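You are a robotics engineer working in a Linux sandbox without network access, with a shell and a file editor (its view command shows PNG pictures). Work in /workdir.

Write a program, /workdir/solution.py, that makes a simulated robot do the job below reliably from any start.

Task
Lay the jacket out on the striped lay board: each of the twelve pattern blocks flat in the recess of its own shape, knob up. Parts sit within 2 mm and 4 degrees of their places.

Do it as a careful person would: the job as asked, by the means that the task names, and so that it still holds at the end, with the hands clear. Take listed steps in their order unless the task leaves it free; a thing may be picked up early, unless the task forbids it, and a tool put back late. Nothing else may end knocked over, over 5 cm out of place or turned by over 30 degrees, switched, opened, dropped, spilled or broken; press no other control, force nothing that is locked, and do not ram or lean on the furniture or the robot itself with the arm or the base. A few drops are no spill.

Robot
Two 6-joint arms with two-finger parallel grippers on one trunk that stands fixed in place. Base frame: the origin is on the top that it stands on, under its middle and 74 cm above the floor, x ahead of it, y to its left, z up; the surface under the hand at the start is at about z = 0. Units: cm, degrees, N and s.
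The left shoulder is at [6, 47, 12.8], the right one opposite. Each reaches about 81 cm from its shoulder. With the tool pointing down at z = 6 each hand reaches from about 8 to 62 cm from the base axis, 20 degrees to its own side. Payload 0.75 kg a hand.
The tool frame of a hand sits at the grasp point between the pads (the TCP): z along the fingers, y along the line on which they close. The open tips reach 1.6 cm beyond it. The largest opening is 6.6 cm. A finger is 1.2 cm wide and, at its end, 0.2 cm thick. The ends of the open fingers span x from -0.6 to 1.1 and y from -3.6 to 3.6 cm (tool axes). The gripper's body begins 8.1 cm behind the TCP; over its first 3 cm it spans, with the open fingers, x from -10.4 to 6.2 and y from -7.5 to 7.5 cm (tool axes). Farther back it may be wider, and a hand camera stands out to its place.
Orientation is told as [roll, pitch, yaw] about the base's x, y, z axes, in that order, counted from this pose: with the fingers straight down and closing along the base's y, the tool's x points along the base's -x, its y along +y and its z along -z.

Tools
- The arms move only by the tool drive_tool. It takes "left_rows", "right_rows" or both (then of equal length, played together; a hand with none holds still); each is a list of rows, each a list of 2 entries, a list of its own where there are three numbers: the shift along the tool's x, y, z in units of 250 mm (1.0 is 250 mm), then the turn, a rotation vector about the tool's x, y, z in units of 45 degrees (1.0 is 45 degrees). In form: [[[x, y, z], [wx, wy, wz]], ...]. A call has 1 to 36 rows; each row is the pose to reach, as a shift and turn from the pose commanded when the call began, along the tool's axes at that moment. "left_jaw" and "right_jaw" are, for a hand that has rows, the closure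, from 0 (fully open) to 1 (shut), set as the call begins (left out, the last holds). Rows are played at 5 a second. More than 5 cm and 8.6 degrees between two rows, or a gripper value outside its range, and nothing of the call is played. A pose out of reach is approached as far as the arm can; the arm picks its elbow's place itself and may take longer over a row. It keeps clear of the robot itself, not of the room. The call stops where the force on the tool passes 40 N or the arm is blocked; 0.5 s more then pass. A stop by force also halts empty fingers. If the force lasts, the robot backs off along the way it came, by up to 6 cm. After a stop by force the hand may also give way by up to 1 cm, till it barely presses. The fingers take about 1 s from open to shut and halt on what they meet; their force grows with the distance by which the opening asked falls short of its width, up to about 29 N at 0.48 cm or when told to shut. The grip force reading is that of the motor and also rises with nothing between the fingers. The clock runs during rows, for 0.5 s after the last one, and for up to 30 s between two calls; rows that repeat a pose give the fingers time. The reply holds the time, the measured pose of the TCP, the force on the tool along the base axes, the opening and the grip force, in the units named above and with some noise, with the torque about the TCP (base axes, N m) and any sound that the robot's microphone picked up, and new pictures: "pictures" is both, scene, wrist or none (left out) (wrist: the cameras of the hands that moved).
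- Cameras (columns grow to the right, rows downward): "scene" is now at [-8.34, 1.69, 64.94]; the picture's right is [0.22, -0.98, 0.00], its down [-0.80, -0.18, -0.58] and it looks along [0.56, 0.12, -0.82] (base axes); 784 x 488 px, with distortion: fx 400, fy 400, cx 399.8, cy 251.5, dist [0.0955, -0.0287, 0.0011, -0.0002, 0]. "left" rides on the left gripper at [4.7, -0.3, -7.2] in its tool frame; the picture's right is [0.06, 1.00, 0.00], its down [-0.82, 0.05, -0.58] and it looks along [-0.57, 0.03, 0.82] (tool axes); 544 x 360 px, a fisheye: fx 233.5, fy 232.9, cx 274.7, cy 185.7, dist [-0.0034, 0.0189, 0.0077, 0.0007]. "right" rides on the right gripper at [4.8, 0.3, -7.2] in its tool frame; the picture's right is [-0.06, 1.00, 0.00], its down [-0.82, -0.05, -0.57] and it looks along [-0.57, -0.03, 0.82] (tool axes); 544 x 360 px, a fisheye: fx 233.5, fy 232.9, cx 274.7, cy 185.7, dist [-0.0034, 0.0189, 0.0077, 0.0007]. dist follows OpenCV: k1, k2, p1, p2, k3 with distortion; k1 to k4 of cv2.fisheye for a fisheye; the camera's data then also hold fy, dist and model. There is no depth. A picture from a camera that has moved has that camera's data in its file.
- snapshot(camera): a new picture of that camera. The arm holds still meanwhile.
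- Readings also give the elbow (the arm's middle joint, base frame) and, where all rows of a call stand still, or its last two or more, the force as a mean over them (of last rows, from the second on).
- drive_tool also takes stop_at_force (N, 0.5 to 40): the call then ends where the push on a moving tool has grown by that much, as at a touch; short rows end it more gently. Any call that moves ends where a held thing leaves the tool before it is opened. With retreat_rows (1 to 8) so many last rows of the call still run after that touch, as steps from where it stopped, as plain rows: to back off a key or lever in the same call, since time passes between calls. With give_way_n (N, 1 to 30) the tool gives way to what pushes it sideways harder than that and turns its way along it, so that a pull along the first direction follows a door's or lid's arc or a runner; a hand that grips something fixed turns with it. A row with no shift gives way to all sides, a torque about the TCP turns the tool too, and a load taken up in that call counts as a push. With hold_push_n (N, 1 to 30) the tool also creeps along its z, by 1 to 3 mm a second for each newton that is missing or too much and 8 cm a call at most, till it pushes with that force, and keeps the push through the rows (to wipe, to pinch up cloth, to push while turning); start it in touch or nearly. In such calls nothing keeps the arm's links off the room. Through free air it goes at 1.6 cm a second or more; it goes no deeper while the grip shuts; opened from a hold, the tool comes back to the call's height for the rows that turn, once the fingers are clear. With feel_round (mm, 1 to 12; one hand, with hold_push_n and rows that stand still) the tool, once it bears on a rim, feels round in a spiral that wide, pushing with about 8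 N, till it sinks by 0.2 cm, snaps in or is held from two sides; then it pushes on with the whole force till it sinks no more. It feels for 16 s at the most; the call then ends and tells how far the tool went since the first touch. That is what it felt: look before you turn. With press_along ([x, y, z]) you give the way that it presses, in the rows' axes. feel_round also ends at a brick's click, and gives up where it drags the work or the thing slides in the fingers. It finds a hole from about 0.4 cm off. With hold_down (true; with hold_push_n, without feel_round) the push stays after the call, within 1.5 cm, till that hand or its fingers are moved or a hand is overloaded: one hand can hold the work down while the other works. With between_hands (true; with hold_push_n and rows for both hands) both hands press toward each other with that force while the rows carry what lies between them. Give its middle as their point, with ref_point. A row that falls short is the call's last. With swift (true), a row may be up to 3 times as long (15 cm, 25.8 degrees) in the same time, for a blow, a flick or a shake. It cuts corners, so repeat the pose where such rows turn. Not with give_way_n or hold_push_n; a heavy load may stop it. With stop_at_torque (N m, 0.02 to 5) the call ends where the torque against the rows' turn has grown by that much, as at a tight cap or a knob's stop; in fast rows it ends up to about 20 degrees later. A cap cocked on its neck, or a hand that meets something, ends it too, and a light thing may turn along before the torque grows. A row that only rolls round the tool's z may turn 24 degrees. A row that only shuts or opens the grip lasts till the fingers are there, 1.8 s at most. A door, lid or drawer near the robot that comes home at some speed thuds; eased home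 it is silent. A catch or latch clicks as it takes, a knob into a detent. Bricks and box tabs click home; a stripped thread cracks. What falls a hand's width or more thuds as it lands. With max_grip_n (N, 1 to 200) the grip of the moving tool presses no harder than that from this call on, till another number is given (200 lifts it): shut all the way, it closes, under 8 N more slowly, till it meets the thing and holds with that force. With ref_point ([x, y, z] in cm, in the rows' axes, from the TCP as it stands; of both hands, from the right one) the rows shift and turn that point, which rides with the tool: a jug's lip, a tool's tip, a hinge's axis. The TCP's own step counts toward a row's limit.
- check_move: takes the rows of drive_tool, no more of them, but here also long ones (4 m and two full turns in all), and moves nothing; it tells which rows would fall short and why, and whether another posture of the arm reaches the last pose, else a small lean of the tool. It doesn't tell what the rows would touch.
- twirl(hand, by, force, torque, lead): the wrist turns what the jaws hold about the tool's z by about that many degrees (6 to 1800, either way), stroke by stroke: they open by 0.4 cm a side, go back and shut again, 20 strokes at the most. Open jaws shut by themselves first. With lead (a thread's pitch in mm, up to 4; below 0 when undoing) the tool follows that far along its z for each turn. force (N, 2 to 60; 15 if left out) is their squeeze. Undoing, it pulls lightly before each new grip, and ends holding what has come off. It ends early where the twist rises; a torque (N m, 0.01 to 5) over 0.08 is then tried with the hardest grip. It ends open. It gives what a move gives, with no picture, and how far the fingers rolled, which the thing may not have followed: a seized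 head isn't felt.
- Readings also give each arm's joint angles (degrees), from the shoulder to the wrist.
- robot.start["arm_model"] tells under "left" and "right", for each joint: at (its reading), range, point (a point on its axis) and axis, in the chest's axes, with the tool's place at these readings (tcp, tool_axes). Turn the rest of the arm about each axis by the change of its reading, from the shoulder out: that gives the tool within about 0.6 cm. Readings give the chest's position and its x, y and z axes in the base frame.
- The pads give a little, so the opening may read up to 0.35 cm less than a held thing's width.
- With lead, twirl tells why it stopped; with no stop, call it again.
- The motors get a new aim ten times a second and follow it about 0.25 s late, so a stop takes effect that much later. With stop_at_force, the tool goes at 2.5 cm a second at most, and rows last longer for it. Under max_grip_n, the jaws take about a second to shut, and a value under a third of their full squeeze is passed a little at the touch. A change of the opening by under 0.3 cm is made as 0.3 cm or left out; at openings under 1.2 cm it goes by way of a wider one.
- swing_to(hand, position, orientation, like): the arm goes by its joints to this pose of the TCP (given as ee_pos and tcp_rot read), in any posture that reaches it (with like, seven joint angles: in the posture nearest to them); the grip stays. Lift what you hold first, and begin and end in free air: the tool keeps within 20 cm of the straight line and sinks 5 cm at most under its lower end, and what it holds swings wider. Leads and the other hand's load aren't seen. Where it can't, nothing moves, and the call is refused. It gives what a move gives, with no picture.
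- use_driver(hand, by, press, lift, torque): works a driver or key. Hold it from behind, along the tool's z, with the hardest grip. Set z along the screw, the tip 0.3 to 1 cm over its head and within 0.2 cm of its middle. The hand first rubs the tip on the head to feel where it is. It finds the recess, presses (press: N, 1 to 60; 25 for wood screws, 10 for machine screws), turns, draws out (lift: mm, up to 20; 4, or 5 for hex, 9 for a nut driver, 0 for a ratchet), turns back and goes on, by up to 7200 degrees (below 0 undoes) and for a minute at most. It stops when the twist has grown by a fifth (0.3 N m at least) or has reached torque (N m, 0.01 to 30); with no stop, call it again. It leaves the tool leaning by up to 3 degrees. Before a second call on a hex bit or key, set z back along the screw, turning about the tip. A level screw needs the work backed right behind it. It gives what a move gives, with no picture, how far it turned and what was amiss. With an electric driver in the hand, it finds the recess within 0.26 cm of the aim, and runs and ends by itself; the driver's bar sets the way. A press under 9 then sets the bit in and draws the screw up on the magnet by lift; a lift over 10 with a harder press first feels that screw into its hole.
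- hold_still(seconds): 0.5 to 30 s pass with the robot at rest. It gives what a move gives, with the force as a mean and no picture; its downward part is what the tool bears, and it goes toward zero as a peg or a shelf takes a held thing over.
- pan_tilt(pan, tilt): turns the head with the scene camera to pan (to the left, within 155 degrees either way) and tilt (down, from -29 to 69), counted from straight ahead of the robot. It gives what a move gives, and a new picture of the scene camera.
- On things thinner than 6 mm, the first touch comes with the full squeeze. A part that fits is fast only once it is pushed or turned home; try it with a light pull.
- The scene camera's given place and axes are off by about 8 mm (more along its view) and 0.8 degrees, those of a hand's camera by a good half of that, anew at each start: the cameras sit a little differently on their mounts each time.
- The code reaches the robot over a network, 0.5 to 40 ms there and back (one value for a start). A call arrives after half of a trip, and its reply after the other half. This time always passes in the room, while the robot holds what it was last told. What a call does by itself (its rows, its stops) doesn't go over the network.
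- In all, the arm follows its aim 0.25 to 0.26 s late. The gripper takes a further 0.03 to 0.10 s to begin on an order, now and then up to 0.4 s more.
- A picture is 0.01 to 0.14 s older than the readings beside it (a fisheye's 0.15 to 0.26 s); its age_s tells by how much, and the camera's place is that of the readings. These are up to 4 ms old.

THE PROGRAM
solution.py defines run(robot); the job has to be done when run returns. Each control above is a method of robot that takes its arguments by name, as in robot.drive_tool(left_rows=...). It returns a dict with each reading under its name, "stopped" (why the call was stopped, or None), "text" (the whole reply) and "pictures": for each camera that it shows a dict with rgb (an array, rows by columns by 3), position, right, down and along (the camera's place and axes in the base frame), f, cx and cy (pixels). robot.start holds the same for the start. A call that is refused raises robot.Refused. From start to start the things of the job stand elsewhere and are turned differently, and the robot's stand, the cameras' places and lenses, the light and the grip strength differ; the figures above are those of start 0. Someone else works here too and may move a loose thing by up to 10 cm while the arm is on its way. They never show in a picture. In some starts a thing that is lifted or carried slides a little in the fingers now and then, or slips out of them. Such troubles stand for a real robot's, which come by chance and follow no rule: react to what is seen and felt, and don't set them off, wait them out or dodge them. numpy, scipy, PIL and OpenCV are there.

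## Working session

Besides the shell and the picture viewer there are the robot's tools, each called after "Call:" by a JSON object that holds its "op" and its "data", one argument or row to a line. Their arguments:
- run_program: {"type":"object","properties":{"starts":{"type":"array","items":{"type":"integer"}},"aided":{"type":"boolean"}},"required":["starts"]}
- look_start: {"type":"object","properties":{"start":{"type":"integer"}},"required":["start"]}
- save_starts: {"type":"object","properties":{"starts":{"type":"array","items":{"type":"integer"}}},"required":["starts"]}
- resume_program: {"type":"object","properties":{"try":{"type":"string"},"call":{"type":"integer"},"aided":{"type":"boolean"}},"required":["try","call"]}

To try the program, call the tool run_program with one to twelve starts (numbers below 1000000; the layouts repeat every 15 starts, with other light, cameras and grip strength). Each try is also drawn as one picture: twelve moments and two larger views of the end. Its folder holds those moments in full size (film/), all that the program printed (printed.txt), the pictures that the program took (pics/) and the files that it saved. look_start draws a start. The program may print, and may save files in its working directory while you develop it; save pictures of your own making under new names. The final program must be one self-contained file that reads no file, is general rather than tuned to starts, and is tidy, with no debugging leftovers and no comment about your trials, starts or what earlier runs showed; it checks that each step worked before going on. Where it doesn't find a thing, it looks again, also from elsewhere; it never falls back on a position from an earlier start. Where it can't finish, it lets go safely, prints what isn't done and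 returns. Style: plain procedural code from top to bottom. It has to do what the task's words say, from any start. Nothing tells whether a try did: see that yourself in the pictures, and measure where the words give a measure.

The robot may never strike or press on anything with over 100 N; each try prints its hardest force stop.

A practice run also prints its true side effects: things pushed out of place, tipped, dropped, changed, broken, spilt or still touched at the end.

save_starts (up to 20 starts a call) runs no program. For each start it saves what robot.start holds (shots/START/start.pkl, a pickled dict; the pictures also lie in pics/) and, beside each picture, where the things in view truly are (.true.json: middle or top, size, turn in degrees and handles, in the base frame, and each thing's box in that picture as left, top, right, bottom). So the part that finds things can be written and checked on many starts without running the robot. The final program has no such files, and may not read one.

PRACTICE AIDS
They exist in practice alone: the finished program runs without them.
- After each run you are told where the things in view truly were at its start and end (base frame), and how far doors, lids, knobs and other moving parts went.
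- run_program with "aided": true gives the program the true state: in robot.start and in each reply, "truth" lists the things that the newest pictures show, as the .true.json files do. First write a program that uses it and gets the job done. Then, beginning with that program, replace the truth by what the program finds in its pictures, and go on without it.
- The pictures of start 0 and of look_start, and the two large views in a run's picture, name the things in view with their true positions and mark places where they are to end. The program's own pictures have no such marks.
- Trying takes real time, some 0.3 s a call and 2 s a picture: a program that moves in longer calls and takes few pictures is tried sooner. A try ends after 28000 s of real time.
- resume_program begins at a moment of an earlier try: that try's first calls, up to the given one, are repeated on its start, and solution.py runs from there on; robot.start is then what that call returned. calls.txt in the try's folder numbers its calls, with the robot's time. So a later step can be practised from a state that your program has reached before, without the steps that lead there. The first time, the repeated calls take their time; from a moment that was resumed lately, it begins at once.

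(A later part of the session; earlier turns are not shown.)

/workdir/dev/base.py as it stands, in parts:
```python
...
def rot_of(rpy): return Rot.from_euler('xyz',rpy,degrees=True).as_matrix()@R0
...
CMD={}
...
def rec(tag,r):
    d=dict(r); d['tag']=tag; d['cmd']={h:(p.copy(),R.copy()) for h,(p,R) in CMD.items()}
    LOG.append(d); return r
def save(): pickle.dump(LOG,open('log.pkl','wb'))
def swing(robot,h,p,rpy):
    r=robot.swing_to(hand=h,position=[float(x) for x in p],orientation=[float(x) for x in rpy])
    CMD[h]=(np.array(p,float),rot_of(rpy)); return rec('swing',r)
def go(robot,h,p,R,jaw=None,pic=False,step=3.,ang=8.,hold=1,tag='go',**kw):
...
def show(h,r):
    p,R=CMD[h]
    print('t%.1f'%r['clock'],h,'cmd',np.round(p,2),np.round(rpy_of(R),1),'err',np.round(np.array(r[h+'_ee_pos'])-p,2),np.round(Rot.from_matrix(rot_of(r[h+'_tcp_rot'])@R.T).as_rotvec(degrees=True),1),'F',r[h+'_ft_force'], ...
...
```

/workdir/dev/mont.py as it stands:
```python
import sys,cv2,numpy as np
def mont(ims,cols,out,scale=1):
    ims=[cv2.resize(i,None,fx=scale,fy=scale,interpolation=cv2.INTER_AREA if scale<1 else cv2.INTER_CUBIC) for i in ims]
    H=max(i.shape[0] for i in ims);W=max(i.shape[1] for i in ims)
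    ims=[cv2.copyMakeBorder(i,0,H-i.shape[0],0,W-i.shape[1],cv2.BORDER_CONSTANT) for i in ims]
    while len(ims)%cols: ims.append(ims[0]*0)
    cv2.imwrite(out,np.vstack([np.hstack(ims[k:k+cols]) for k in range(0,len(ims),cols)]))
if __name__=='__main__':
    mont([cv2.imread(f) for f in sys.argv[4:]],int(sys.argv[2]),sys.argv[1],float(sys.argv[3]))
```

View /workdir/v/a.png

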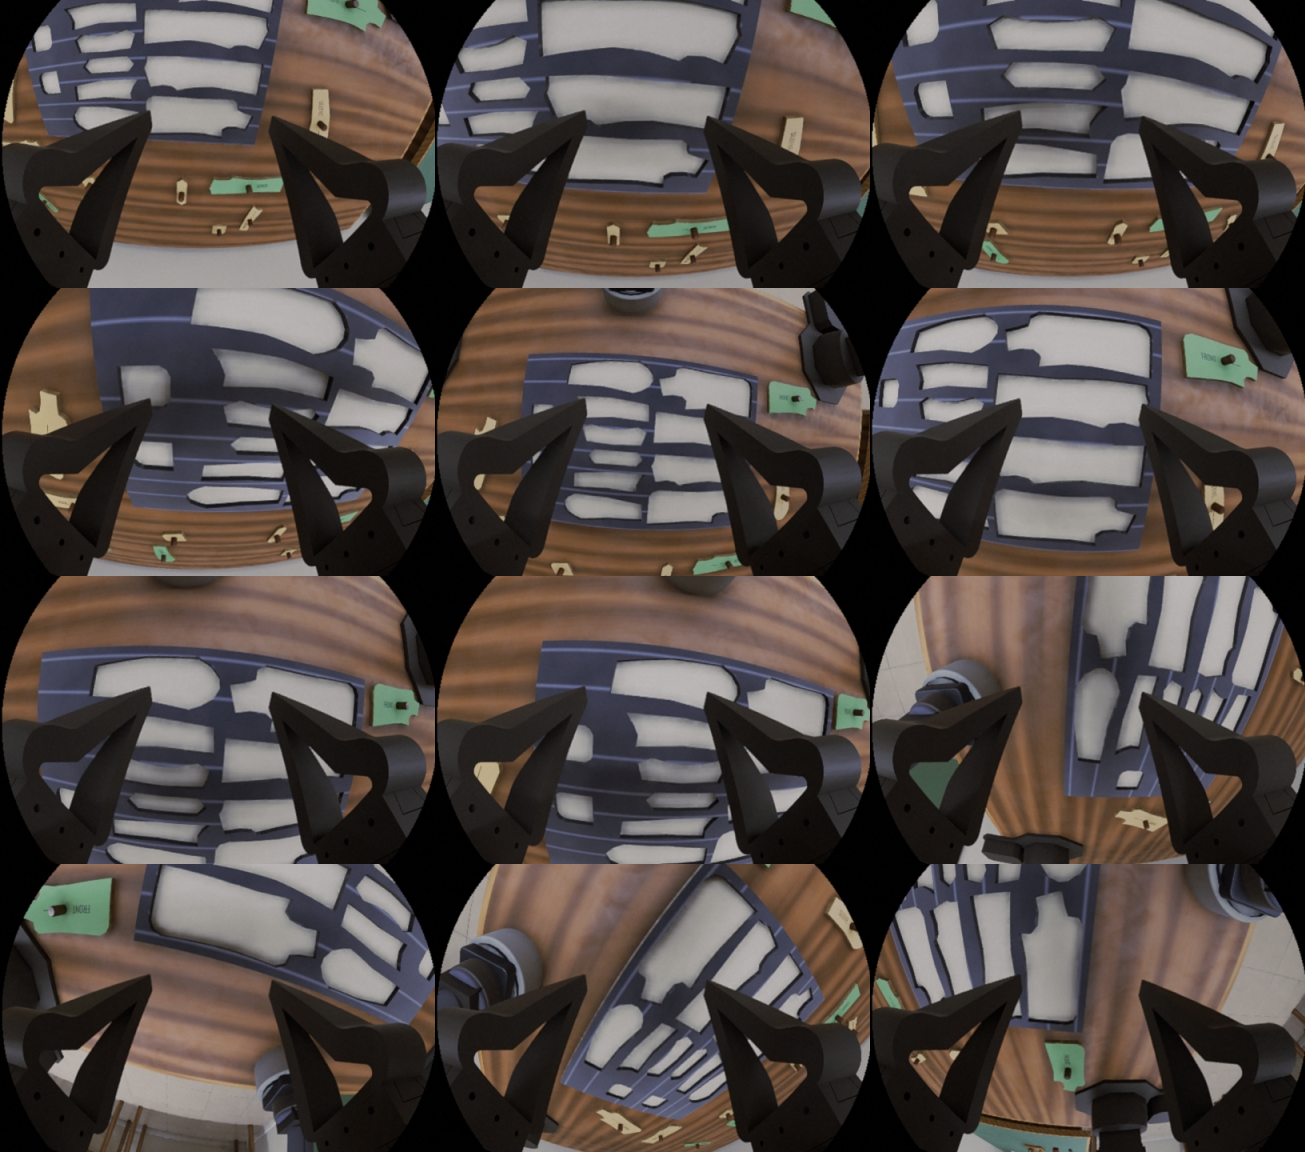

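```bash
cd /workdir; cat >> dev/base.py <<'EOF'
SH={'left':np.array([6,47,12.8]),'right':np.array([6,-47,12.8])}
L1,L2,L3=30.594,30.0,19.97
def rx(a): return Rot.from_rotvec([a,0,0]).as_matrix()
def ry(a): return Rot.from_rotvec([0,a,0]).as_matrix()
def rz(a): return Rot.from_rotvec([0,0,a]).as_matrix()
def fk(h,q):
    A=rz(q[0])@ry(q[1]); B=A@ry(q[2]); R=B@rz(q[3])@ry(q[4])@rz(q[5])
    return SH[h]+L1*A[:,2]+L2*B[:,2]+L3*R[:,2],R
def ik(h,p,R):
    w=p-L3*R[:,2]-SH[h]; d=np.linalg.norm(w)
    if d>L1+L2-0.02: return None
    q0=np.arctan2(w[1],w[0]); q2=np.arccos((d*d-L1*L1-L2*L2)/(2*L1*L2))
    q1=np.arctan2(np.hypot(w[0],w[1]),w[2])-np.arctan2(L2*np.sin(q2),L1+L2*np.cos(q2))
    M=(rz(q0)@ry(q1+q2)).T@R
    return np.array([q0,q1,q2,np.arctan2(M[1,2],M[0,2]),np.arccos(M[2,2]),np.arctan2(M[2,1],-M[2,0])])
def lean(h,p,tilt,spin):
    hd=np.arctan2(p[1]-SH[h][1],p[0]-SH[h][0])
    return rz(hd)@ry(np.pi-np.radians(tilt))@rz(np.radians(spin))
def goq(robot,h,p,R,jaw=None,pic=False,hold=2,tag='go',**kw):
    p0,Ra=CMD[h]; p=np.array(p,float)
    qa,qb=ik(h,p0,Ra),ik(h,p,R)
    if qb is None: print('unreachable',p); return None
    n=int(max(1,np.ceil(np.linalg.norm(p-p0)/3),np.ceil(np.degrees(np.abs(qb-qa).max())/6)))
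    P=[fk(h,qa+(qb-qa)*k/n) for k in range(1,n+1)]; P+=[P[-1]]*hold
    while P:
        part,P=P[:36],P[36:]; p0,Ra=CMD[h]
        a={h+'_rows':[[list(Ra.T@(pp-p0)/25),list(Rot.from_matrix(Ra.T@RR).as_rotvec(degrees=True)/45)] for pp,RR in part]}
        if jaw is not None: a[h+'_jaw']=jaw
        if pic and not P: a['pictures']='wrist'
        r=robot.drive_tool(**a,**kw); CMD[h]=part[-1]
    return rec(tag,r)
EOF
python3 - <<'EOF'
import sys; sys.path.insert(0,'/workdir/dev')
from base import *
L=pickle.load(open('/workdir/runs/003_start0/log.pkl','rb'))
for d in L[2:12]+L[-3:]:
    if 'left_ee_pos' in d:
        q=ik('left',np.array(d['left_ee_pos']),rot_of(d['left_tcp_rot']))
        print(np.round(np.degrees(q),2) if q is not None else None,d['left_joint angles'])
print([k for k in L[-1].keys()])
EOF
cat dev/base.py > solution.py; cat >> solution.py <<'EOF'
def run(robot):
    rec('start',robot.start)
    T=robot.start['truth']
    swing(robot,'right',[30,-45,25],[0,0,0]); swing(robot,'left',[30,40,25],[0,0,0])
    for h in ('left','right'):
        s=1 if h=='left' else -1
        # fingers against the wall
        p=[45,s*40,30]
        for jaw in (0,0.3,0.55,0.8,1.0,0):
            r=goq(robot,h,p,lean(h,p,70,0),jaw=jaw,pic=True,hold=6,tag='finger'+h); show(h,r)
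        goq(robot,h,[30,s*40,20],rot_of([0,0,0]))
        for t in T[1:]:
            c=np.array(t['centre'])
            if c[1]*s<0: continue
            d=np.hypot(*(c-SH[h])[:2])
            u=(c-SH[h])*[1,1,0]/d
            for z,back,spin in ((9,-2,0),(7,-2,80),(7,-2,-80),(6,3,0)):
                p=c*[1,1,0]+[0,0,z]
                p=p-lean(h,p,0,spin)[:,0]*(-back)
                tilt=-15 if d<45 and spin==0 and back<0 else 0
                while ik(h,p,lean(h,p,tilt-4,spin)) is None and tilt<45: tilt+=4
                if tilt>0: p[2]+=tilt/10+(2 if spin else 0)
                while ik(h,p,lean(h,p,tilt-4,spin)) is None and tilt<50: tilt+=4
                if tilt>30 and spin: continue
                r=goq(robot,h,p,lean(h,p,tilt,spin),pic=True,hold=3,tag='block %s %d'%(h,T.index(t)))
                if r: show(h,r)
        # board views
        goq(robot,h,[30,s*30,14],rot_of([0,0,0]))
        for (x,y,z,pitch,yaw) in [(20,12,9,0,0),(26,12,8,0,0),(32,12,8,0,0),(37,12,8,0,0),(20,2,9,0,0),(26,2,8,0,0),(32,2,8,0,0),(37,2,8,0,0),
              (22,8,8,0,-90),(32,8,8,0,-90),(22,-1,8,0,-90),(32,-1,8,0,-90),(32,8,8,0,-180),(25,8,8,0,-180),(18,8,8,0,-180),(30,0,8,0,-180),(20,0,8,0,-180),(28,8,12,0,-60),(22,10,8,0,80),(32,10,8,0,80),(28,0,8,0,80)]:
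            r=goq(robot,h,[x,s*y,z],rot_of([0,pitch,s*yaw]),pic=True,hold=3,tag='board'+h)
            if r: show(h,r)
        # small steps
        p=np.array([28,s*5,8.]); R=rot_of([0,0,0]); goq(robot,h,p,R)
        if h=='left':
          for ax in range(3):
            for k in [2]*5+[-2]*10+[2]*5:
                p=p.copy(); p[ax]+=k*0.1
                go(robot,h,p,R,hold=0,tag='step%d'%ax)
          for k in range(4): rec('still',robot.hold_still(seconds=2))
        goq(robot,h,[30,s*42,20],rot_of([0,0,0]))
    save()
EOF
```

```text
[-1.654e+01 -8.490e+00  9.567e+01  3.000e-02  9.377e+01 -1.644e+01] [16.5, -19.7, 0.0, 106.8, 0.0, 93.9, 16.4]
[-55.3   24.07  69.06  -0.14  88.06 -55.18] [55.3, 12.9, 0.0, 80.2, 0.2, 88.1, 55.1]
[-65.15  21.96  92.1   -0.15  67.54 -65.08] [65.1, 10.7, 0.0, 103.4, 0.2, 67.5, 64.9]
[-5.566e+01  2.779e+01  8.314e+01 -7.000e-02  7.020e+01 -5.563e+01] [55.6, 16.6, 0.0, 94.3, 0.2, 70.3, 55.6]
[-49.44  34.6   72.58  -0.1   74.09 -49.5 ] [49.4, 23.4, 0.0, 83.7, 0.1, 74.2, 49.4]
[-6.276e+01  4.885e+01  4.880e+01 -7.000e-02  8.373e+01 -6.255e+01] [62.7, 37.6, 0.0, 60.1, 0.1, 83.7, 62.5]
[-70.99  43.19  60.18  -0.13  78.69 -70.75] [71.0, 32.0, 0.0, 71.4, 0.1, 78.8, 70.7]
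[-73.59  64.62  19.71  -0.11  97.06 -73.5 ] [73.6, 53.4, 0.0, 31.0, 0.1, 97.1, 73.4]
[-7.0810e+01  7.2310e+01  4.7600e+00 -5.0000e-02  1.0432e+02 -7.1010e+01] [70.8, 61.0, 0.0, 16.2, 0.1, 104.3, 71.0]
[-7.791e+01  1.921e+01  8.788e+01 -1.000e-02  7.427e+01 -1.741e+01] [77.9, 8.0, 0.0, 99.1, 0.0, 74.3, 17.4]
[-7.7880e+01  1.9170e+01  8.7900e+01  1.0000e-01  7.4320e+01 -1.0721e+02] [77.9, 8.0, 0.0, 99.1, 0.0, 74.3, 107.2]
[-7.7830e+01  1.9170e+01  8.7860e+01 -9.0000e-02  7.4430e+01 -1.6741e+02] [77.8, 7.9, 0.0, 99.1, 0.1, 74.3, 167.3]
['stopped', 'text', 'clock', 'left_ee_pos', 'left_tcp_rot', 'left_ft_force', 'left_mean force', 'left_ft_torque', 'left_grip_width', 'left_grasp_force', 'left_joint angles', 'left_elbow', 'right_ee_pos', 'right_tcp_rot', 'right_ft_force', 'right_mean force', 'right_ft_torque', 'right_grip_width', 'right_grasp_force', 'right_joint angles', 'right_elbow', "left joints allow a turn about the tool's z of", 'chest position', 'chest axes', 'head pan, tilt', 'truth', 'pictures', 'tag', 'cmd']
```

Call:
{"op": "run_program", "data": {
  "starts": [0],
  "aided": true
}}

```text
start 0: the program ran to its end; ended at 420 s after 174 calls; force stops 0; side effects: none; picture: runs/004_start0/film.png
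truly, at the start (base frame, cm): lay board middle [27.0, 2.1, 1.2], turned -93.0 degrees; forepart block middle [29.1, -28.5, 1.4], turned 146.0 degrees; backpart block middle [52.4, 21.1, 1.4], turned -90.0 degrees; backpart block middle [43.5, -31.5, 1.4], turned 90.0 degrees; forepart block middle [17.3, 33.5, 1.4], turned 91.0 degrees; sleeve block middle [37.5, 32.2, 1.4], turned 14.0 degrees; undersleeve block middle [62.5, -36.5, 1.4], turned -154.0 degrees; collar block middle [58.7, 37.5, 1.4], turned 27.0 degrees; belt block middle [54.5, 7.7, 1.4], turned 174.0 degrees; undersleeve block middle [65.1, 23.7, 1.4], turned 166.0 degrees; sleeve block middle [65.0, -18.0, 1.4], turned 1.0 degrees; pocket block middle [53.1, -13.8, 1.4], turned 100.0 degrees; pocket block middle [69.7, 16.0, 1.4], turned 176.0 degrees
truly, at the end (base frame, cm): lay board middle [27.0, 2.1, 1.2], turned -93.0 degrees; forepart block middle [29.1, -28.5, 1.4], turned 146.0 degrees; backpart block middle [52.4, 21.1, 1.4], turned -90.0 degrees; backpart block middle [43.5, -31.5, 1.4], turned 90.0 degrees; forepart block middle [24.9, 31.8, 1.4], turned 94.0 degrees; sleeve block middle [37.5, 32.2, 1.4], turned 14.0 degrees; undersleeve block middle [62.5, -36.5, 1.4], turned -154.0 degrees; collar block middle [58.7, 37.5, 1.4], turned 27.0 degrees; belt block middle [54.5, 7.7, 1.4], turned 174.0 degrees; undersleeve block middle [65.1, 23.7, 1.4], turned 166.0 degrees; sleeve block middle [65.0, -18.0, 1.4], turned 1.0 degrees; pocket block middle [53.1, -13.8, 1.4], turned 100.0 degrees; pocket block middle [69.7, 16.0, 1.4], turned 176.0 degrees
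5, -4.9, -0.8] w 6.56 0.0 None
t365.2 right cmd [ 26. -12.   8.] [0. 0. 0.] err [-0.36 -0.42 -0.67] [-1.1  0.6 -0.1] F [-3.5, -4.5, -0.4] w 6.56 0.1 None
t366.8 right cmd [ 32. -12.   8.] [0. 0. 0.] err [-0.36 -0.38 -0.75] [-1.1  0.7 -0.2] F [-4.9, -4.2, -0.2] w 6.56 0.0 None
t368.3 right cmd [ 37. -12.   8.] [ 0.  0. -0.] err [-0.43 -0.34 -0.84] [-1.   0.8 -0.2] F [-3.6, -4.7, 0.7] w 6.56 0.0 None
t370.9 right cmd [20. -2.  9.] [-0.  0.  0.] err [-0.15 -0.44 -0.84] [-1.3  0.4  0.3] F [-1.0, -6.0, -0.2] w 6.56 0.1 None
t372.6 right cmd [26. -2.  8.] [-0.  0.  0.] err [-0.4  -0.37 -0.87] [-1.3  0.5 -0.2] F [-2.9, -7.3, -1.4] w 6.56 0.0 None
t374.4 right cmd [32. -2.  8.] [0. 0. 0.] err [-0.28 -0.38 -0.93] [-1.3  0.7 -0.2] F [-4.1, -7.7, 0.4] w 6.56 0.1 None
t376.1 right cmd [37. -2.  8.] [0. 0. 0.] err [-0.29 -0.34 -0.96] [-1.2  0.8 -0.2] F [-5.0, -8.3, -0.4] w 6.56 0.1 None
t379.9 right cmd [22. -8.  8.] [-0.  0. 90.] err [ 0.09 -0.32 -1.23] [-1.7  0.8 -0.6] F [3.5, 6.8, -1.4] w 6.56 0.1 None
t381.8 right cmd [32. -8.  8.] [-0. -0. 90.] err [-0.32 -0.32 -0.78] [-1.   0.8 -0.2] F [-3.6, -4.9, 0.5] w 6.56 0.1 None
t384.0 right cmd [22.  1.  8.] [ 0.  0. 90.] err [-0.06 -0.53 -0.91] [-1.3  0.6  0.3] F [-1.9, -7.0, -0.4] w 6.56 0.0 None
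t385.9 right cmd [32.  1.  8.] [ 0.  0. 90.] err [-0.17 -0.39 -0.98] [-1.2  0.8 -0.3] F [-5.4, -8.3, -0.4] w 6.56 0.1 None
t390.3 right cmd [32. -8.  8.] [ -0.   0. 180.] err [-0.33 -0.04 -1.49] [-1.6  0.9 -0.1] F [3.7, 7.3, -0.7] w 6.56 0.1 None
t392.0 right cmd [25. -8.  8.] [  0.   0. 180.] err [-0.02 -0.28 -1.23] [-1.6  0.7  0. ] F [3.2, 5.6, -1.4] w 6.56 0.1 None
t393.8 right cmd [18. -8.  8.] [  0.   0. 180.] err [ 0.1  -0.34 -1.11] [-1.6  0.4  0.1] F [2.6, 5.6, -0.5] w 6.56 0.0 None
t396.3 right cmd [30.  0.  8.] [ -0.   0. 180.] err [-0.33 -0.36 -0.92] [-1.2  0.5 -0.2] F [-3.4, -8.4, -0.2] w 6.56 0.1 None
t398.3 right cmd [20.  0.  8.] [  0.   0. 180.] err [ 0.08 -0.35 -1.65] [-2.   0.6  0.2] F [2.2, 8.3, 0.0] w 6.56 0.1 None
t403.0 right cmd [28. -8. 12.] [ 0.  0. 60.] err [-0.25 -0.01 -1.42] [-1.6  0.8  0.7] F [2.9, 6.4, -0.2] w 6.56 0.0 None
t409.2 right cmd [ 22. -10.   8.] [  0.   0. -80.] err [ 0.09 -0.28 -1.14] [-1.5  0.8  0.4] F [2.7, 5.4, -0.6] w 6.56 0.1 None
t411.1 right cmd [ 32. -10.   8.] [  0.   0. -80.] err [-0.29 -0.39 -0.6 ] [-1.   0.7  0.1] F [-3.4, -5.5, -1.1] w 6.56 0.1 None
t413.1 right cmd [28. -0.  8.] [ -0.   0. -80.] err [-0.07 -0.41 -0.99] [-1.3  0.6  0.2] F [-3.2, -6.7, -0.7] w 6.56 0.0 None
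```

```bash
cd /workdir; cat > dev/t1.py <<'EOF'
import sys; sys.path.insert(0,'/workdir/dev')
from base import *
from mont import mont
L=pickle.load(open('/workdir/runs/004_start0/log.pkl','rb'))
from collections import Counter
print(Counter(d['tag'] for d in L))
prev=None
for i,d in enumerate(L):
    for t in d.get('truth',[]):
        if t['name']=='forepart block' and t['centre'][1]>0 and t['centre']!=prev: print(i,d['tag'],t['centre'],d['left_ee_pos']); prev=t['centre']
ims=[d['pictures']['left']['rgb'][...,::-1] for d in L if d['tag']=='fingerleft']
ims2=[d['pictures']['left']['rgb'][...,::-1] for d in L if d['tag'].startswith('block left')]
mont([ims[0],ims[3],ims[4]]+[ims2[k] for k in (0,3,4,5,7,8)],3,'/workdir/v/a.png',0.9)
np.set_printoptions(precision=2,suppress=True,linewidth=200)
for d in L:
    if d['tag'].startswith('st') and d['tag']!='start':
        p,R=d['cmd']['left']
        q=ik('left',np.array(d['left_ee_pos']),rot_of(d['left_tcp_rot']))
        print(d['tag'],p,np.array(d['left_ee_pos']),'qc',np.degrees(ik('left',p,R))[[0,1,2,4]],'q-qc',np.degrees(q-ik('left',p,R)))
EOF
python3 dev/t1.py
```

```text
Counter({'boardleft': 21, 'boardright': 21, 'step0': 20, 'step1': 20, 'step2': 20, 'go': 8, 'fingerleft': 6, 'fingerright': 6, 'block left 2': 4, 'block left 4': 4, 'block left 5': 4, 'block left 7': 4, 'block left 8': 4, 'block left 9': 4, 'still': 4, 'block right 1': 4, 'block right 3': 4, 'block right 6': 4, 'block right 10': 4, 'block right 11': 4, 'swing': 2, 'block left 12': 2, 'start': 1})
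0 start [17.3, 33.5, 1.4] [33.26, 11.83, 26.11]
17 block left 4 [24.9, 31.8, 1.4] [15.43, 35.91, 5.87]
step0 [28.2  5.   8. ] [27.82  5.13  6.34] qc [-62.14  38.06  69.23  72.71] q-qc [-0.39  1.95  0.1   0.14  0.14 -0.22]
step0 [28.4  5.   8. ] [28.07  5.28  6.35] qc [-61.93  38.24  68.93  72.83] q-qc [-0.25  1.73  0.44  0.15  0.01 -0.18]
step0 [28.6  5.   8. ] [28.12  5.37  6.39] qc [-61.72  38.42  68.63  72.95] q-qc [-0.35  1.51  0.74  0.11  0.08 -0.26]
step0 [28.8  5.   8. ] [28.29  5.35  6.51] qc [-61.5   38.61  68.33  73.07] q-qc [-0.41  1.34  0.77  0.16  0.08 -0.34]
step0 [29.  5.  8.] [28.49  5.31  6.69] qc [-61.29  38.79  68.02  73.19] q-qc [-0.43  1.13  0.75  0.16  0.08 -0.36]
step0 [28.8  5.   8. ] [28.54  5.31  6.71] qc [-61.5   38.61  68.33  73.07] q-qc [-0.16  1.35  0.34  0.16  0.27 -0.  ]
step0 [28.6  5.   8. ] [28.54  5.3   6.71] qc [-61.72  38.42  68.63  72.95] q-qc [0.04 1.55 0.01 0.16 0.4  0.11]
step0 [28.4  5.   8. ] [28.54  5.32  6.71] qc [-61.93  38.24  68.93  72.83] q-qc [ 0.29  1.64 -0.14  0.11  0.37  0.36]
step0 [28.2  5.   8. ] [28.36  5.32  6.5 ] qc [-62.14  38.06  69.23  72.71] q-qc [ 0.29  1.85 -0.07  0.15  0.18  0.26]
step0 [28.  5.  8.] [28.23  5.37  6.42] qc [-62.35  37.89  69.52  72.59] q-qc [ 0.39  2.03 -0.2   0.15  0.35  0.36]
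step0 [27.8  5.   8. ] [28.02  5.36  6.35] qc [-62.57  37.71  69.82  72.48] q-qc [ 0.38  2.09 -0.14  0.14  0.24  0.35]
step0 [27.6  5.   8. ] [27.81  5.28  6.35] qc [-62.78  37.53  70.1   72.36] q-qc [ 0.33  2.21 -0.34  0.13  0.32  0.3 ]
step0 [27.4  5.   8. ] [27.6   5.32  6.34] qc [-63.    37.36  70.39  72.25] q-qc [ 0.34  2.14 -0.2   0.13  0.25  0.32]
step0 [27.2  5.   8. ] [27.39  5.34  6.44] qc [-63.22  37.19  70.67  72.14] q-qc [ 0.35  2.03 -0.21  0.12  0.37  0.33]
step0 [27.  5.  8.] [27.25  5.35  6.45] qc [-63.43  37.02  70.95  72.03] q-qc [ 0.38  2.03 -0.22  0.2   0.34  0.33]
step0 [27.2  5.   8. ] [27.24  5.36  6.45] qc [-63.22  37.19  70.67  72.14] q-qc [0.16 1.84 0.1  0.2  0.21 0.11]
step0 [27.4  5.   8. ] [27.24  5.35  6.46] qc [-63.    37.36  70.39  72.25] q-qc [-0.06  1.68  0.34  0.2   0.13 -0.11]
step0 [27.6  5.   8. ] [27.24  5.36  6.47] qc [-62.78  37.53  70.1   72.36] q-qc [-0.27  1.48  0.65  0.2   0.02 -0.32]
step0 [27.8  5.   8. ] [27.3   5.35  6.59] qc [-62.57  37.71  69.82  72.48] q-qc [-0.41  1.23  0.81  0.17  0.01 -0.25]
step0 [28.  5.  8.] [27.5   5.34  6.72] qc [-62.35  37.89  69.52  72.59] q-qc [-0.4   1.1   0.76  0.13  0.1  -0.23]
step1 [28.   5.2  8. ] [27.63  5.38  6.74] qc [-62.24  37.55  70.08  72.37] q-qc [-0.35  1.47  0.11  0.13  0.38 -0.18]
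step1 [28.   5.4  8. ] [27.67  5.43  6.59] qc [-62.13  37.21  70.63  72.15] q-qc [-0.41  1.77 -0.07  0.18  0.14 -0.26]
step1 [28.   5.6  8. ] [27.72  5.69  6.41] qc [-62.01  36.88  71.18  71.94] q-qc [-0.31  2.07 -0.2   0.15  0.32 -0.14]
step1 [28.   5.8  8. ] [27.69  5.77  6.43] qc [-61.9   36.55  71.73  71.72] q-qc [-0.43  2.14 -0.35  0.19  0.26 -0.28]
step1 [28.  6.  8.] [27.64  6.04  6.44] qc [-61.78  36.22  72.27  71.51] q-qc [-0.41  2.01 -0.13  0.1   0.23 -0.23]
step1 [28.   5.8  8. ] [27.65  6.05  6.45] qc [-61.9   36.55  71.73  71.72] q-qc [-0.28  1.66  0.41  0.1   0.03 -0.2 ]
step1 [28.   5.6  8. ] [27.68  6.04  6.53] qc [-62.01  36.88  71.18  71.94] q-qc [-0.16  1.38  0.72  0.15  0.09 -0.09]
step1 [28.   5.4  8. ] [27.76  5.9   6.82] qc [-62.13  37.21  70.63  72.15] q-qc [-0.05  0.91  0.89  0.19  0.03  0.  ]
step1 [28.   5.2  8. ] [27.86  5.72  7.02] qc [-62.24  37.55  70.08  72.37] q-qc [0.07 0.68 0.85 0.18 0.07 0.12]
step1 [28.  5.  8.] [27.92  5.57  7.11] qc [-62.35  37.89  69.52  72.59] q-qc [0.18 0.53 0.92 0.13 0.07 0.25]
step1 [28.   4.8  8. ] [28.01  5.39  7.15] qc [-62.47  38.22  68.96  72.81] q-qc [0.29 0.55 0.81 0.13 0.16 0.36]
step1 [28.   4.6  8. ] [28.06  5.22  7.09] qc [-62.58  38.57  68.39  73.04] q-qc [0.36 0.57 0.88 0.13 0.07 0.33]
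step1 [28.   4.4  8. ] [28.09  5.01  7.07] qc [-62.69  38.91  67.82  73.27] q-qc [0.38 0.62 0.83 0.12 0.06 0.35]
step1 [28.   4.2  8. ] [28.07  4.79  7.1 ] qc [-62.8   39.25  67.25  73.5 ] q-qc [0.31 0.58 0.83 0.21 0.06 0.26]
step1 [28.  4.  8.] [28.08  4.59  7.13] qc [-62.9   39.6   66.66  73.73] q-qc [ 0.34  0.51  0.89  0.16 -0.02  0.3 ]
step1 [28.   4.2  8. ] [28.09  4.54  7.13] qc [-62.8   39.25  67.25  73.5 ] q-qc [0.24 0.89 0.25 0.11 0.15 0.21]
step1 [28.   4.4  8. ] [28.09  4.55  7.06] qc [-62.69  38.91  67.82  73.27] q-qc [ 0.13  1.26 -0.23  0.11  0.26  0.1 ]
step1 [28.   4.6  8. ] [27.95  4.73  6.81] qc [-62.58  38.57  68.39  73.04] q-qc [-0.05  1.54 -0.19  0.16  0.25 -0.09]
step1 [28.   4.8  8. ] [27.89  4.86  6.64] qc [-62.47  38.22  68.96  72.81] q-qc [-0.15  1.87 -0.38  0.17  0.35 -0.19]
step1 [28.  5.  8.] [27.8   5.11  6.4 ] qc [-62.35  37.89  69.52  72.59] q-qc [-0.21  2.1  -0.28  0.13  0.36 -0.13]
step2 [28.   5.   8.2] [27.78  5.13  6.58] qc [-62.35  37.77  69.32  72.91] q-qc [-0.23  1.96 -0.    0.18  0.09 -0.18]
step2 [28.   5.   8.4] [27.73  5.25  6.6 ] qc [-62.35  37.65  69.11  73.24] q-qc [-0.21  2.06  0.21  0.14  0.15 -0.13]
step2 [28.   5.   8.6] [27.67  5.32  6.69] qc [-62.35  37.54  68.9   73.56] q-qc [-0.23  2.1   0.37  0.14  0.16 -0.15]
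step2 [28.   5.   8.8] [27.63  5.4   6.77] qc [-62.35  37.42  68.69  73.89] q-qc [-0.23  2.14  0.55  0.14  0.17 -0.15]
step2 [28.  5.  9.] [27.62  5.45  6.91] qc [-62.35  37.31  68.48  74.21] q-qc [-0.22  2.07  0.8   0.14 -0.   -0.13]
step2 [28.   5.   8.8] [27.65  5.38  6.97] qc [-62.35  37.42  68.69  73.89] q-qc [-0.22  1.91  0.53  0.14  0.2  -0.14]
step2 [28.   5.   8.6] [27.73  5.28  6.97] qc [-62.35  37.54  68.9   73.56] q-qc [-0.21  1.8   0.31  0.18  0.18 -0.14]
step2 [28.   5.   8.4] [27.78  5.18  6.97] qc [-62.35  37.65  69.11  73.24] q-qc [-0.21  1.74 -0.02  0.18  0.33 -0.15]
step2 [28.   5.   8.2] [27.8   5.1   6.96] qc [-62.35  37.77  69.32  72.91] q-qc [-0.21  1.58 -0.12  0.12  0.29 -0.14]
step2 [28.  5.  8.] [27.81  5.09  6.92] qc [-62.35  37.89  69.52  72.59] q-qc [-0.22  1.42 -0.18  0.17  0.37 -0.17]
step2 [28.   5.   7.8] [27.84  5.07  6.85] qc [-62.35  38.01  69.72  72.27] q-qc [-0.2   1.26 -0.17  0.17  0.3  -0.14]
step2 [28.   5.   7.6] [27.83  5.09  6.68] qc [-62.35  38.13  69.92  71.95] q-qc [-0.2   1.2  -0.14  0.17  0.33 -0.15]
step2 [28.   5.   7.4] [27.86  5.02  6.62] qc [-62.35  38.25  70.12  71.63] q-qc [-0.2   1.11 -0.28  0.16  0.33 -0.15]
step2 [28.   5.   7.2] [27.84  5.06  6.48] qc [-62.35  38.38  70.31  71.31] q-qc [-0.18  0.93 -0.1   0.11  0.24 -0.12]
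step2 [28.  5.  7.] [27.84  5.1   6.36] qc [-62.35  38.51  70.5   70.99] q-qc [-0.16  0.82 -0.07  0.11  0.33 -0.1 ]
step2 [28.   5.   7.2] [27.84  5.13  6.34] qc [-62.35  38.38  70.31  71.31] q-qc [-0.14  0.91  0.22  0.11 -0.06 -0.08]
step2 [28.   5.   7.4] [27.76  5.23  6.33] qc [-62.35  38.25  70.12  71.63] q-qc [-0.2   1.01  0.47  0.17 -0.11 -0.14]
step2 [28.   5.   7.6] [27.75  5.32  6.31] qc [-62.35  38.13  69.92  71.95] q-qc [-0.14  1.23  0.56  0.13 -0.05 -0.07]
step2 [28.   5.   7.8] [27.71  5.4   6.34] qc [-62.35  38.01  69.72  72.27] q-qc [-0.14  1.31  0.77  0.13 -0.12 -0.07]
step2 [28.  5.  8.] [27.66  5.5   6.36] qc [-62.35  37.89  69.52  72.59] q-qc [-0.12  1.45  0.92  0.09 -0.04 -0.13]
still [28.  5.  8.] [27.66  5.48  6.44] qc [-62.35  37.89  69.52  72.59] q-qc [-0.17  1.4   0.84  0.18  0.04 -0.21]
still [28.  5.  8.] [27.68  5.45  6.48] qc [-62.35  37.89  69.52  72.59] q-qc [-0.14  1.38  0.79  0.13  0.02 -0.17]
still [28.  5.  8.] [27.7   5.43  6.52] qc [-62.35  37.89  69.52  72.59] q-qc [-0.15  1.31  0.81  0.18 -0.07 -0.19]
still [28.  5.  8.] [27.73  5.41  6.55] qc [-62.35  37.89  69.52  72.59] q-qc [-0.13  1.35  0.69  0.18  0.02 -0.17]
```

View /workdir/v/a.png

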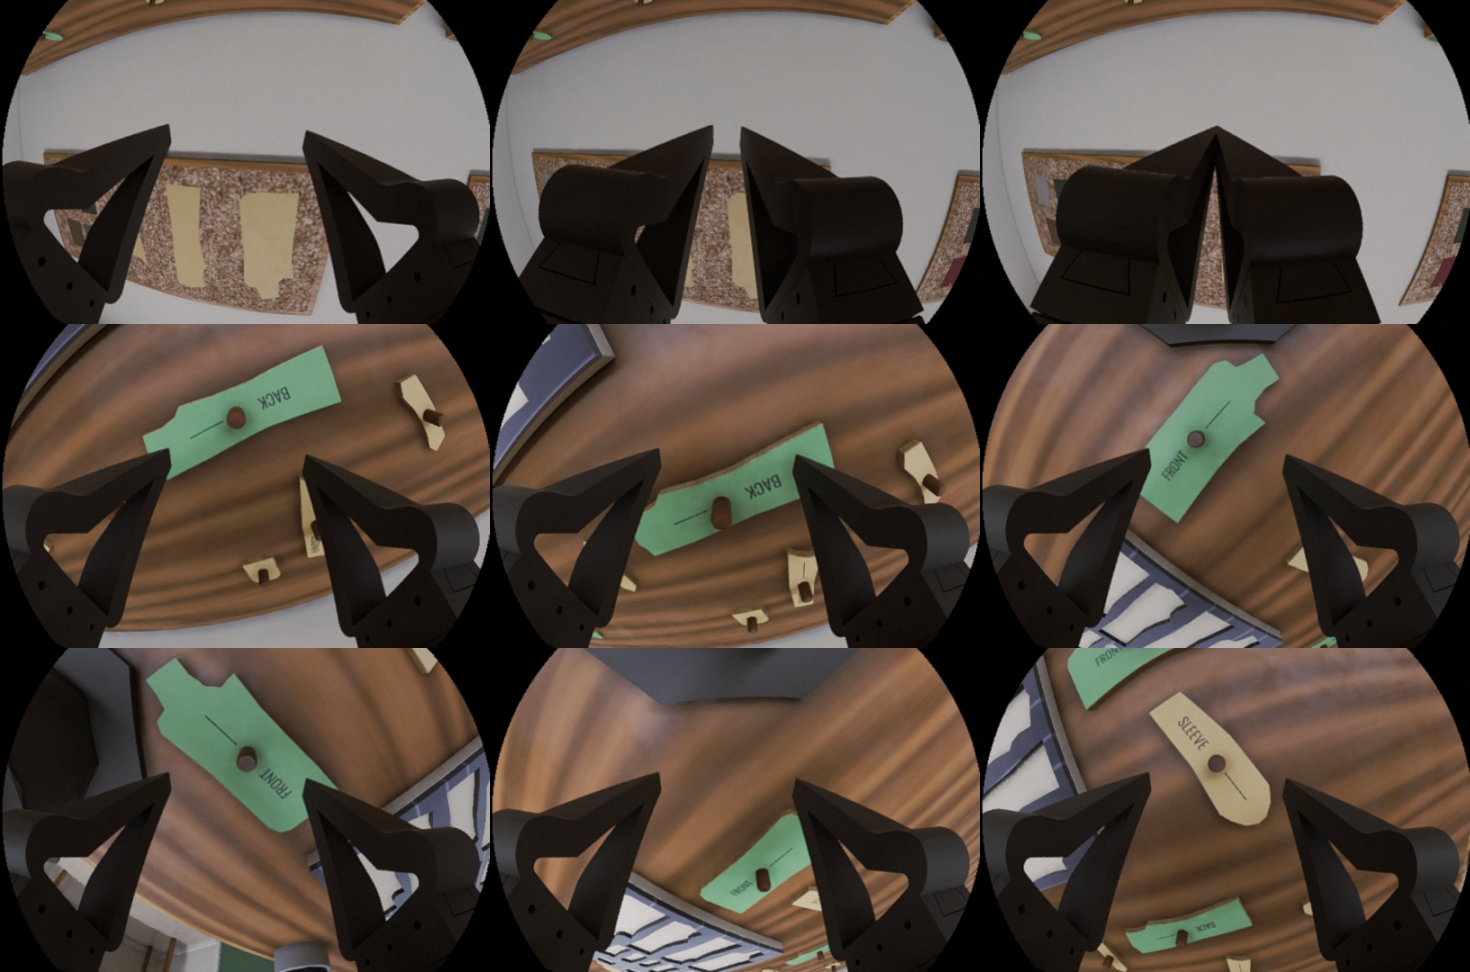

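```bash
cd /workdir; cat > dev/t1.py <<'EOF'
import sys; sys.path.insert(0,'/workdir/dev')
from base import *
from mont import mont
L=pickle.load(open('/workdir/runs/004_start0/log.pkl','rb'))
B=[d['pictures']['left']['rgb'][...,::-1] for d in L if d['tag']=='boardleft']
g=lambda t,k:[list(d['pictures'].values())[0]['rgb'][...,::-1] for d in L if d['tag']==t][k]
mont([B[1][0:200,130:430],B[3][0:200,60:360],g('block left 2',3)[70:270,130:430],g('block right 11',1)[30:230,130:430],g('block left 7',0)[0:200,130:430],g('block left 8',0)[0:200,130:430]],2,'/workdir/v/a.png',2.5)
EOF
python3 dev/t1.py
```

```text
(no output)
```

View /workdir/v/a.png

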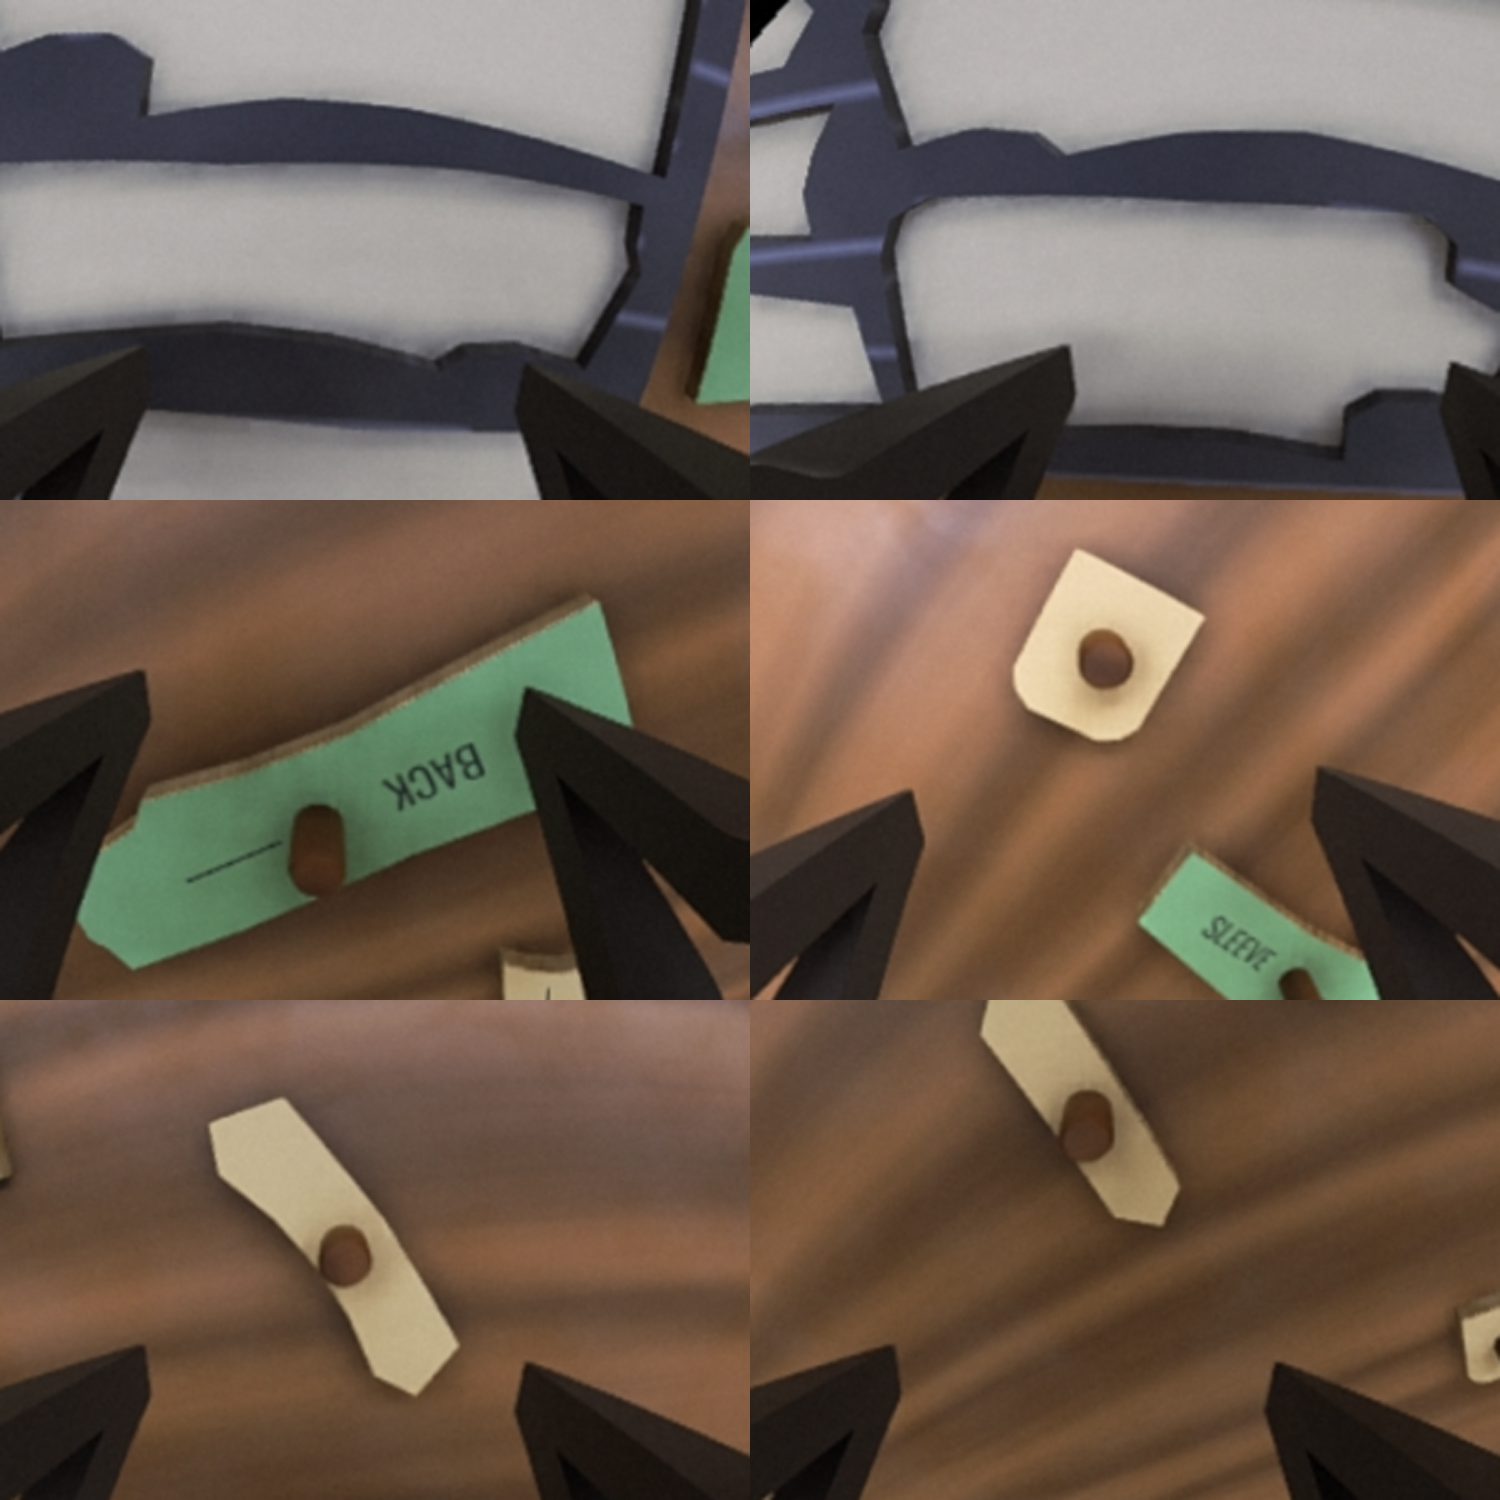

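```bash
cd /workdir; cat > dev/vis.py <<'EOF'
import cv2, numpy as np
from scipy.spatial.transform import Rotation as Rot
def pose(R,t):
    T=np.eye(4); T[:3,:3]=R; T[:3,3]=t; return T
def flat(x,y,z,yaw): return pose(Rot.from_euler('z',yaw,degrees=True).as_matrix(),[x,y,z])
def app(T,P): return P@T[:3,:3].T+T[:3,3]
inv=np.linalg.inv
def cam(pic): return pose(np.array([pic['right'],pic['down'],pic['along']]).T,pic['position'])
def project(pic,P):
    k=pic['dist']; x,y,z=P[...,0],P[...,1],P[...,2]
    if pic['model']=='fisheye':
        r=np.hypot(x,y)+1e-9; a=np.arctan2(r,z); a2=a*a
        s=a*(1+a2*(k[0]+a2*(k[1]+a2*(k[2]+a2*k[3]))))/r; u,v=x*s,y*s
    else:
        z=np.maximum(z,1e-3); x,y=x/z,y/z; r2=x*x+y*y; s=1+r2*(k[0]+r2*(k[1]+r2*k[4]))
        u=x*s+2*k[2]*x*y+k[3]*(r2+2*x*x); v=y*s+k[2]*(r2+2*y*y)+2*k[3]*x*y
        u=np.where(r2>3,1e3,u)
    return np.stack([u*pic['f']+pic['cx'],v*pic['fy']+pic['cy']],-1)
def rays(pic,uv):
    K=np.array([[pic['f'],0,pic['cx']],[0,pic['fy'],pic['cy']],[0,0,1.]]); uv=np.asarray(uv,float).reshape(-1,1,2)
    if pic['model']=='fisheye': n=cv2.fisheye.undistortPoints(uv,K,np.array(pic['dist'],float))
    else: n=cv2.undistortPoints(uv,K,np.array(pic['dist'],float))
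    d=np.c_[n.reshape(-1,2),np.ones(len(n))]; return d/np.linalg.norm(d,axis=1,keepdims=True)
def sample(img,uv):
    uv=uv.astype(np.float32)
    return cv2.remap(img,uv[...,0],uv[...,1],cv2.INTER_LINEAR,borderMode=cv2.BORDER_CONSTANT)
def ortho(pic,T,xr,yr,z,res,img=None):
    X,Y=np.meshgrid(np.arange(xr[0],xr[1],res),np.arange(yr[1],yr[0],-res))
    uv=project(pic,app(T,np.stack([X,Y,X*0+z],-1)))
    return sample(pic['rgb'] if img is None else img,uv)
def resample(poly,step):
    P=np.vstack([poly,poly[:1]]); s=np.r_[0,np.cumsum(np.linalg.norm(np.diff(P,axis=0),axis=1))]
    t=np.linspace(0,s[-1],int(s[-1]/step),endpoint=False)
    return np.c_[np.interp(t,s,P[:,0]),np.interp(t,s,P[:,1])]
def ccw(p):
    return p if np.sum(p[:,0]*np.roll(p[:,1],-1)-p[:,1]*np.roll(p[:,0],-1))>0 else p[::-1]
def normals(p,k=1):
    t=np.roll(p,-k,0)-np.roll(p,k,0); t/=np.linalg.norm(t,axis=1,keepdims=True); return np.c_[t[:,1],-t[:,0]]
def img_normals(pic,T,P,N):
    uv=project(pic,app(T,P)); tang=np.c_[-N[:,1],N[:,0],0*N[:,0]]
    t=project(pic,app(T,P+0.01*tang))-uv; t/=np.linalg.norm(t,axis=1,keepdims=True)+1e-12
    n=np.c_[-t[:,1],t[:,0]]
    return uv,n
def find_edges(F,ok,uv,n,reach,thr):
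    s=np.arange(-reach-2,reach+2.01,0.5)
    G=uv[:,None]+s[None,:,None]*n[:,None]
    prof=sample(F,G); good=sample(ok,G)>0.99
    d=(prof[:,:-4]-prof[:,4:])*(good[:,:-4]&good[:,4:]&np.roll(good,3,1)[:,:-4]&np.roll(good,-3,1)[:,4:]); s=s[2:-2]
    w=d*(1-0.5*(s/(reach+1))**2)
    k=np.clip(w.argmax(1),1,len(s)-2); i=np.arange(len(k))
    a,b,c=d[i,k-1],d[i,k],d[i,k+1]
    off=s[k]+0.5*np.clip(0.5*(a-c)/np.minimum(a-2*b+c,-1e-6),-1,1)
    return off,(b>thr)&(a>0)&(c>0)&(np.abs(off)<reach+.5)&good[:,len(good[0])//2]
def twist(v): return pose(Rot.from_rotvec(v[3:]).as_matrix(),v[:3])
def solve(pic,T,P,target,n,sig,T0=None,prior=None):
    # updates in the camera frame
    for it in range(3):
        Pc=app(T,P); uv=project(pic,Pc); r=np.sum((target-uv)*n,1)
        g=np.stack([np.sum((project(pic,Pc+1e-4*e)-uv)*n,1)/1e-4 for e in np.eye(3)],1)
        J=np.c_[g,np.cross(Pc,g)]; w=1/(1+(r/sig)**2)/sig**2
        H=J.T@(J*w[:,None]); b=J.T@(r*w)
        if prior is not None:
            D=T@inv(T0); e=np.r_[D[:3,3],Rot.from_matrix(D[:3,:3]).as_rotvec()]
            H=H+np.diag(prior); b=b-prior*e
        T=twist(np.linalg.solve(H+1e-6*np.eye(6),b))@T
    return T,r
def usable(pic,gray):
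    H,W=gray.shape; Y,X=np.mgrid[:H,:W]
    ok=np.ones((H,W),np.float32)
    if pic['model']=='fisheye': ok[np.hypot(X-pic['cx'],Y-pic['cy'])>262]=0
    return ok
EOF
cat > dev/t1.py <<'EOF'
import sys,json; sys.path.insert(0,'/workdir/dev')
from base import *
from vis import *
from mont import mont
out=[]
s=pickle.load(open('/workdir/shots/13/start.pkl','rb')); pic=s['pictures']['scene']
T=inv(cam(pic))@flat(39.4,1.4,2.3,-157)
im=ortho(pic,T,(-21,21),(-15,15),-0.2,0.05)
g=im.min(2); m=(g>110).astype(np.uint8); m[:25]=0;m[-25:]=0;m[:,:30]=0;m[:,-30:]=0
m=cv2.morphologyEx(m,cv2.MORPH_OPEN,np.ones((7,7),np.uint8))
cs=[c[:,0] for c in cv2.findContours(m,cv2.RETR_EXTERNAL,cv2.CHAIN_APPROX_NONE)[0] if cv2.contourArea(c)>3000]
print(len(cs))
polys=[ccw(np.c_[-21+c[:,0]*.05,15-c[:,1]*.05]) for c in cs]
pickle.dump(polys,open('/workdir/dev/polys0.pkl','wb'))
im=im[...,::-1].copy(); cv2.drawContours(im,cs,-1,(0,0,255),1)
# mean finger silhouettes
F=[]
for h in ('left','right'):
    F.append(np.mean([pickle.load(open(f'/workdir/shots/{i}/start.pkl','rb'))['pictures'][h]['rgb'] for i in range(15)],0).astype(np.uint8)[...,::-1])
mont([im,np.vstack(F)],2,'/workdir/v/a.png')
EOF
python3 dev/t1.py
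```

```text
12
```

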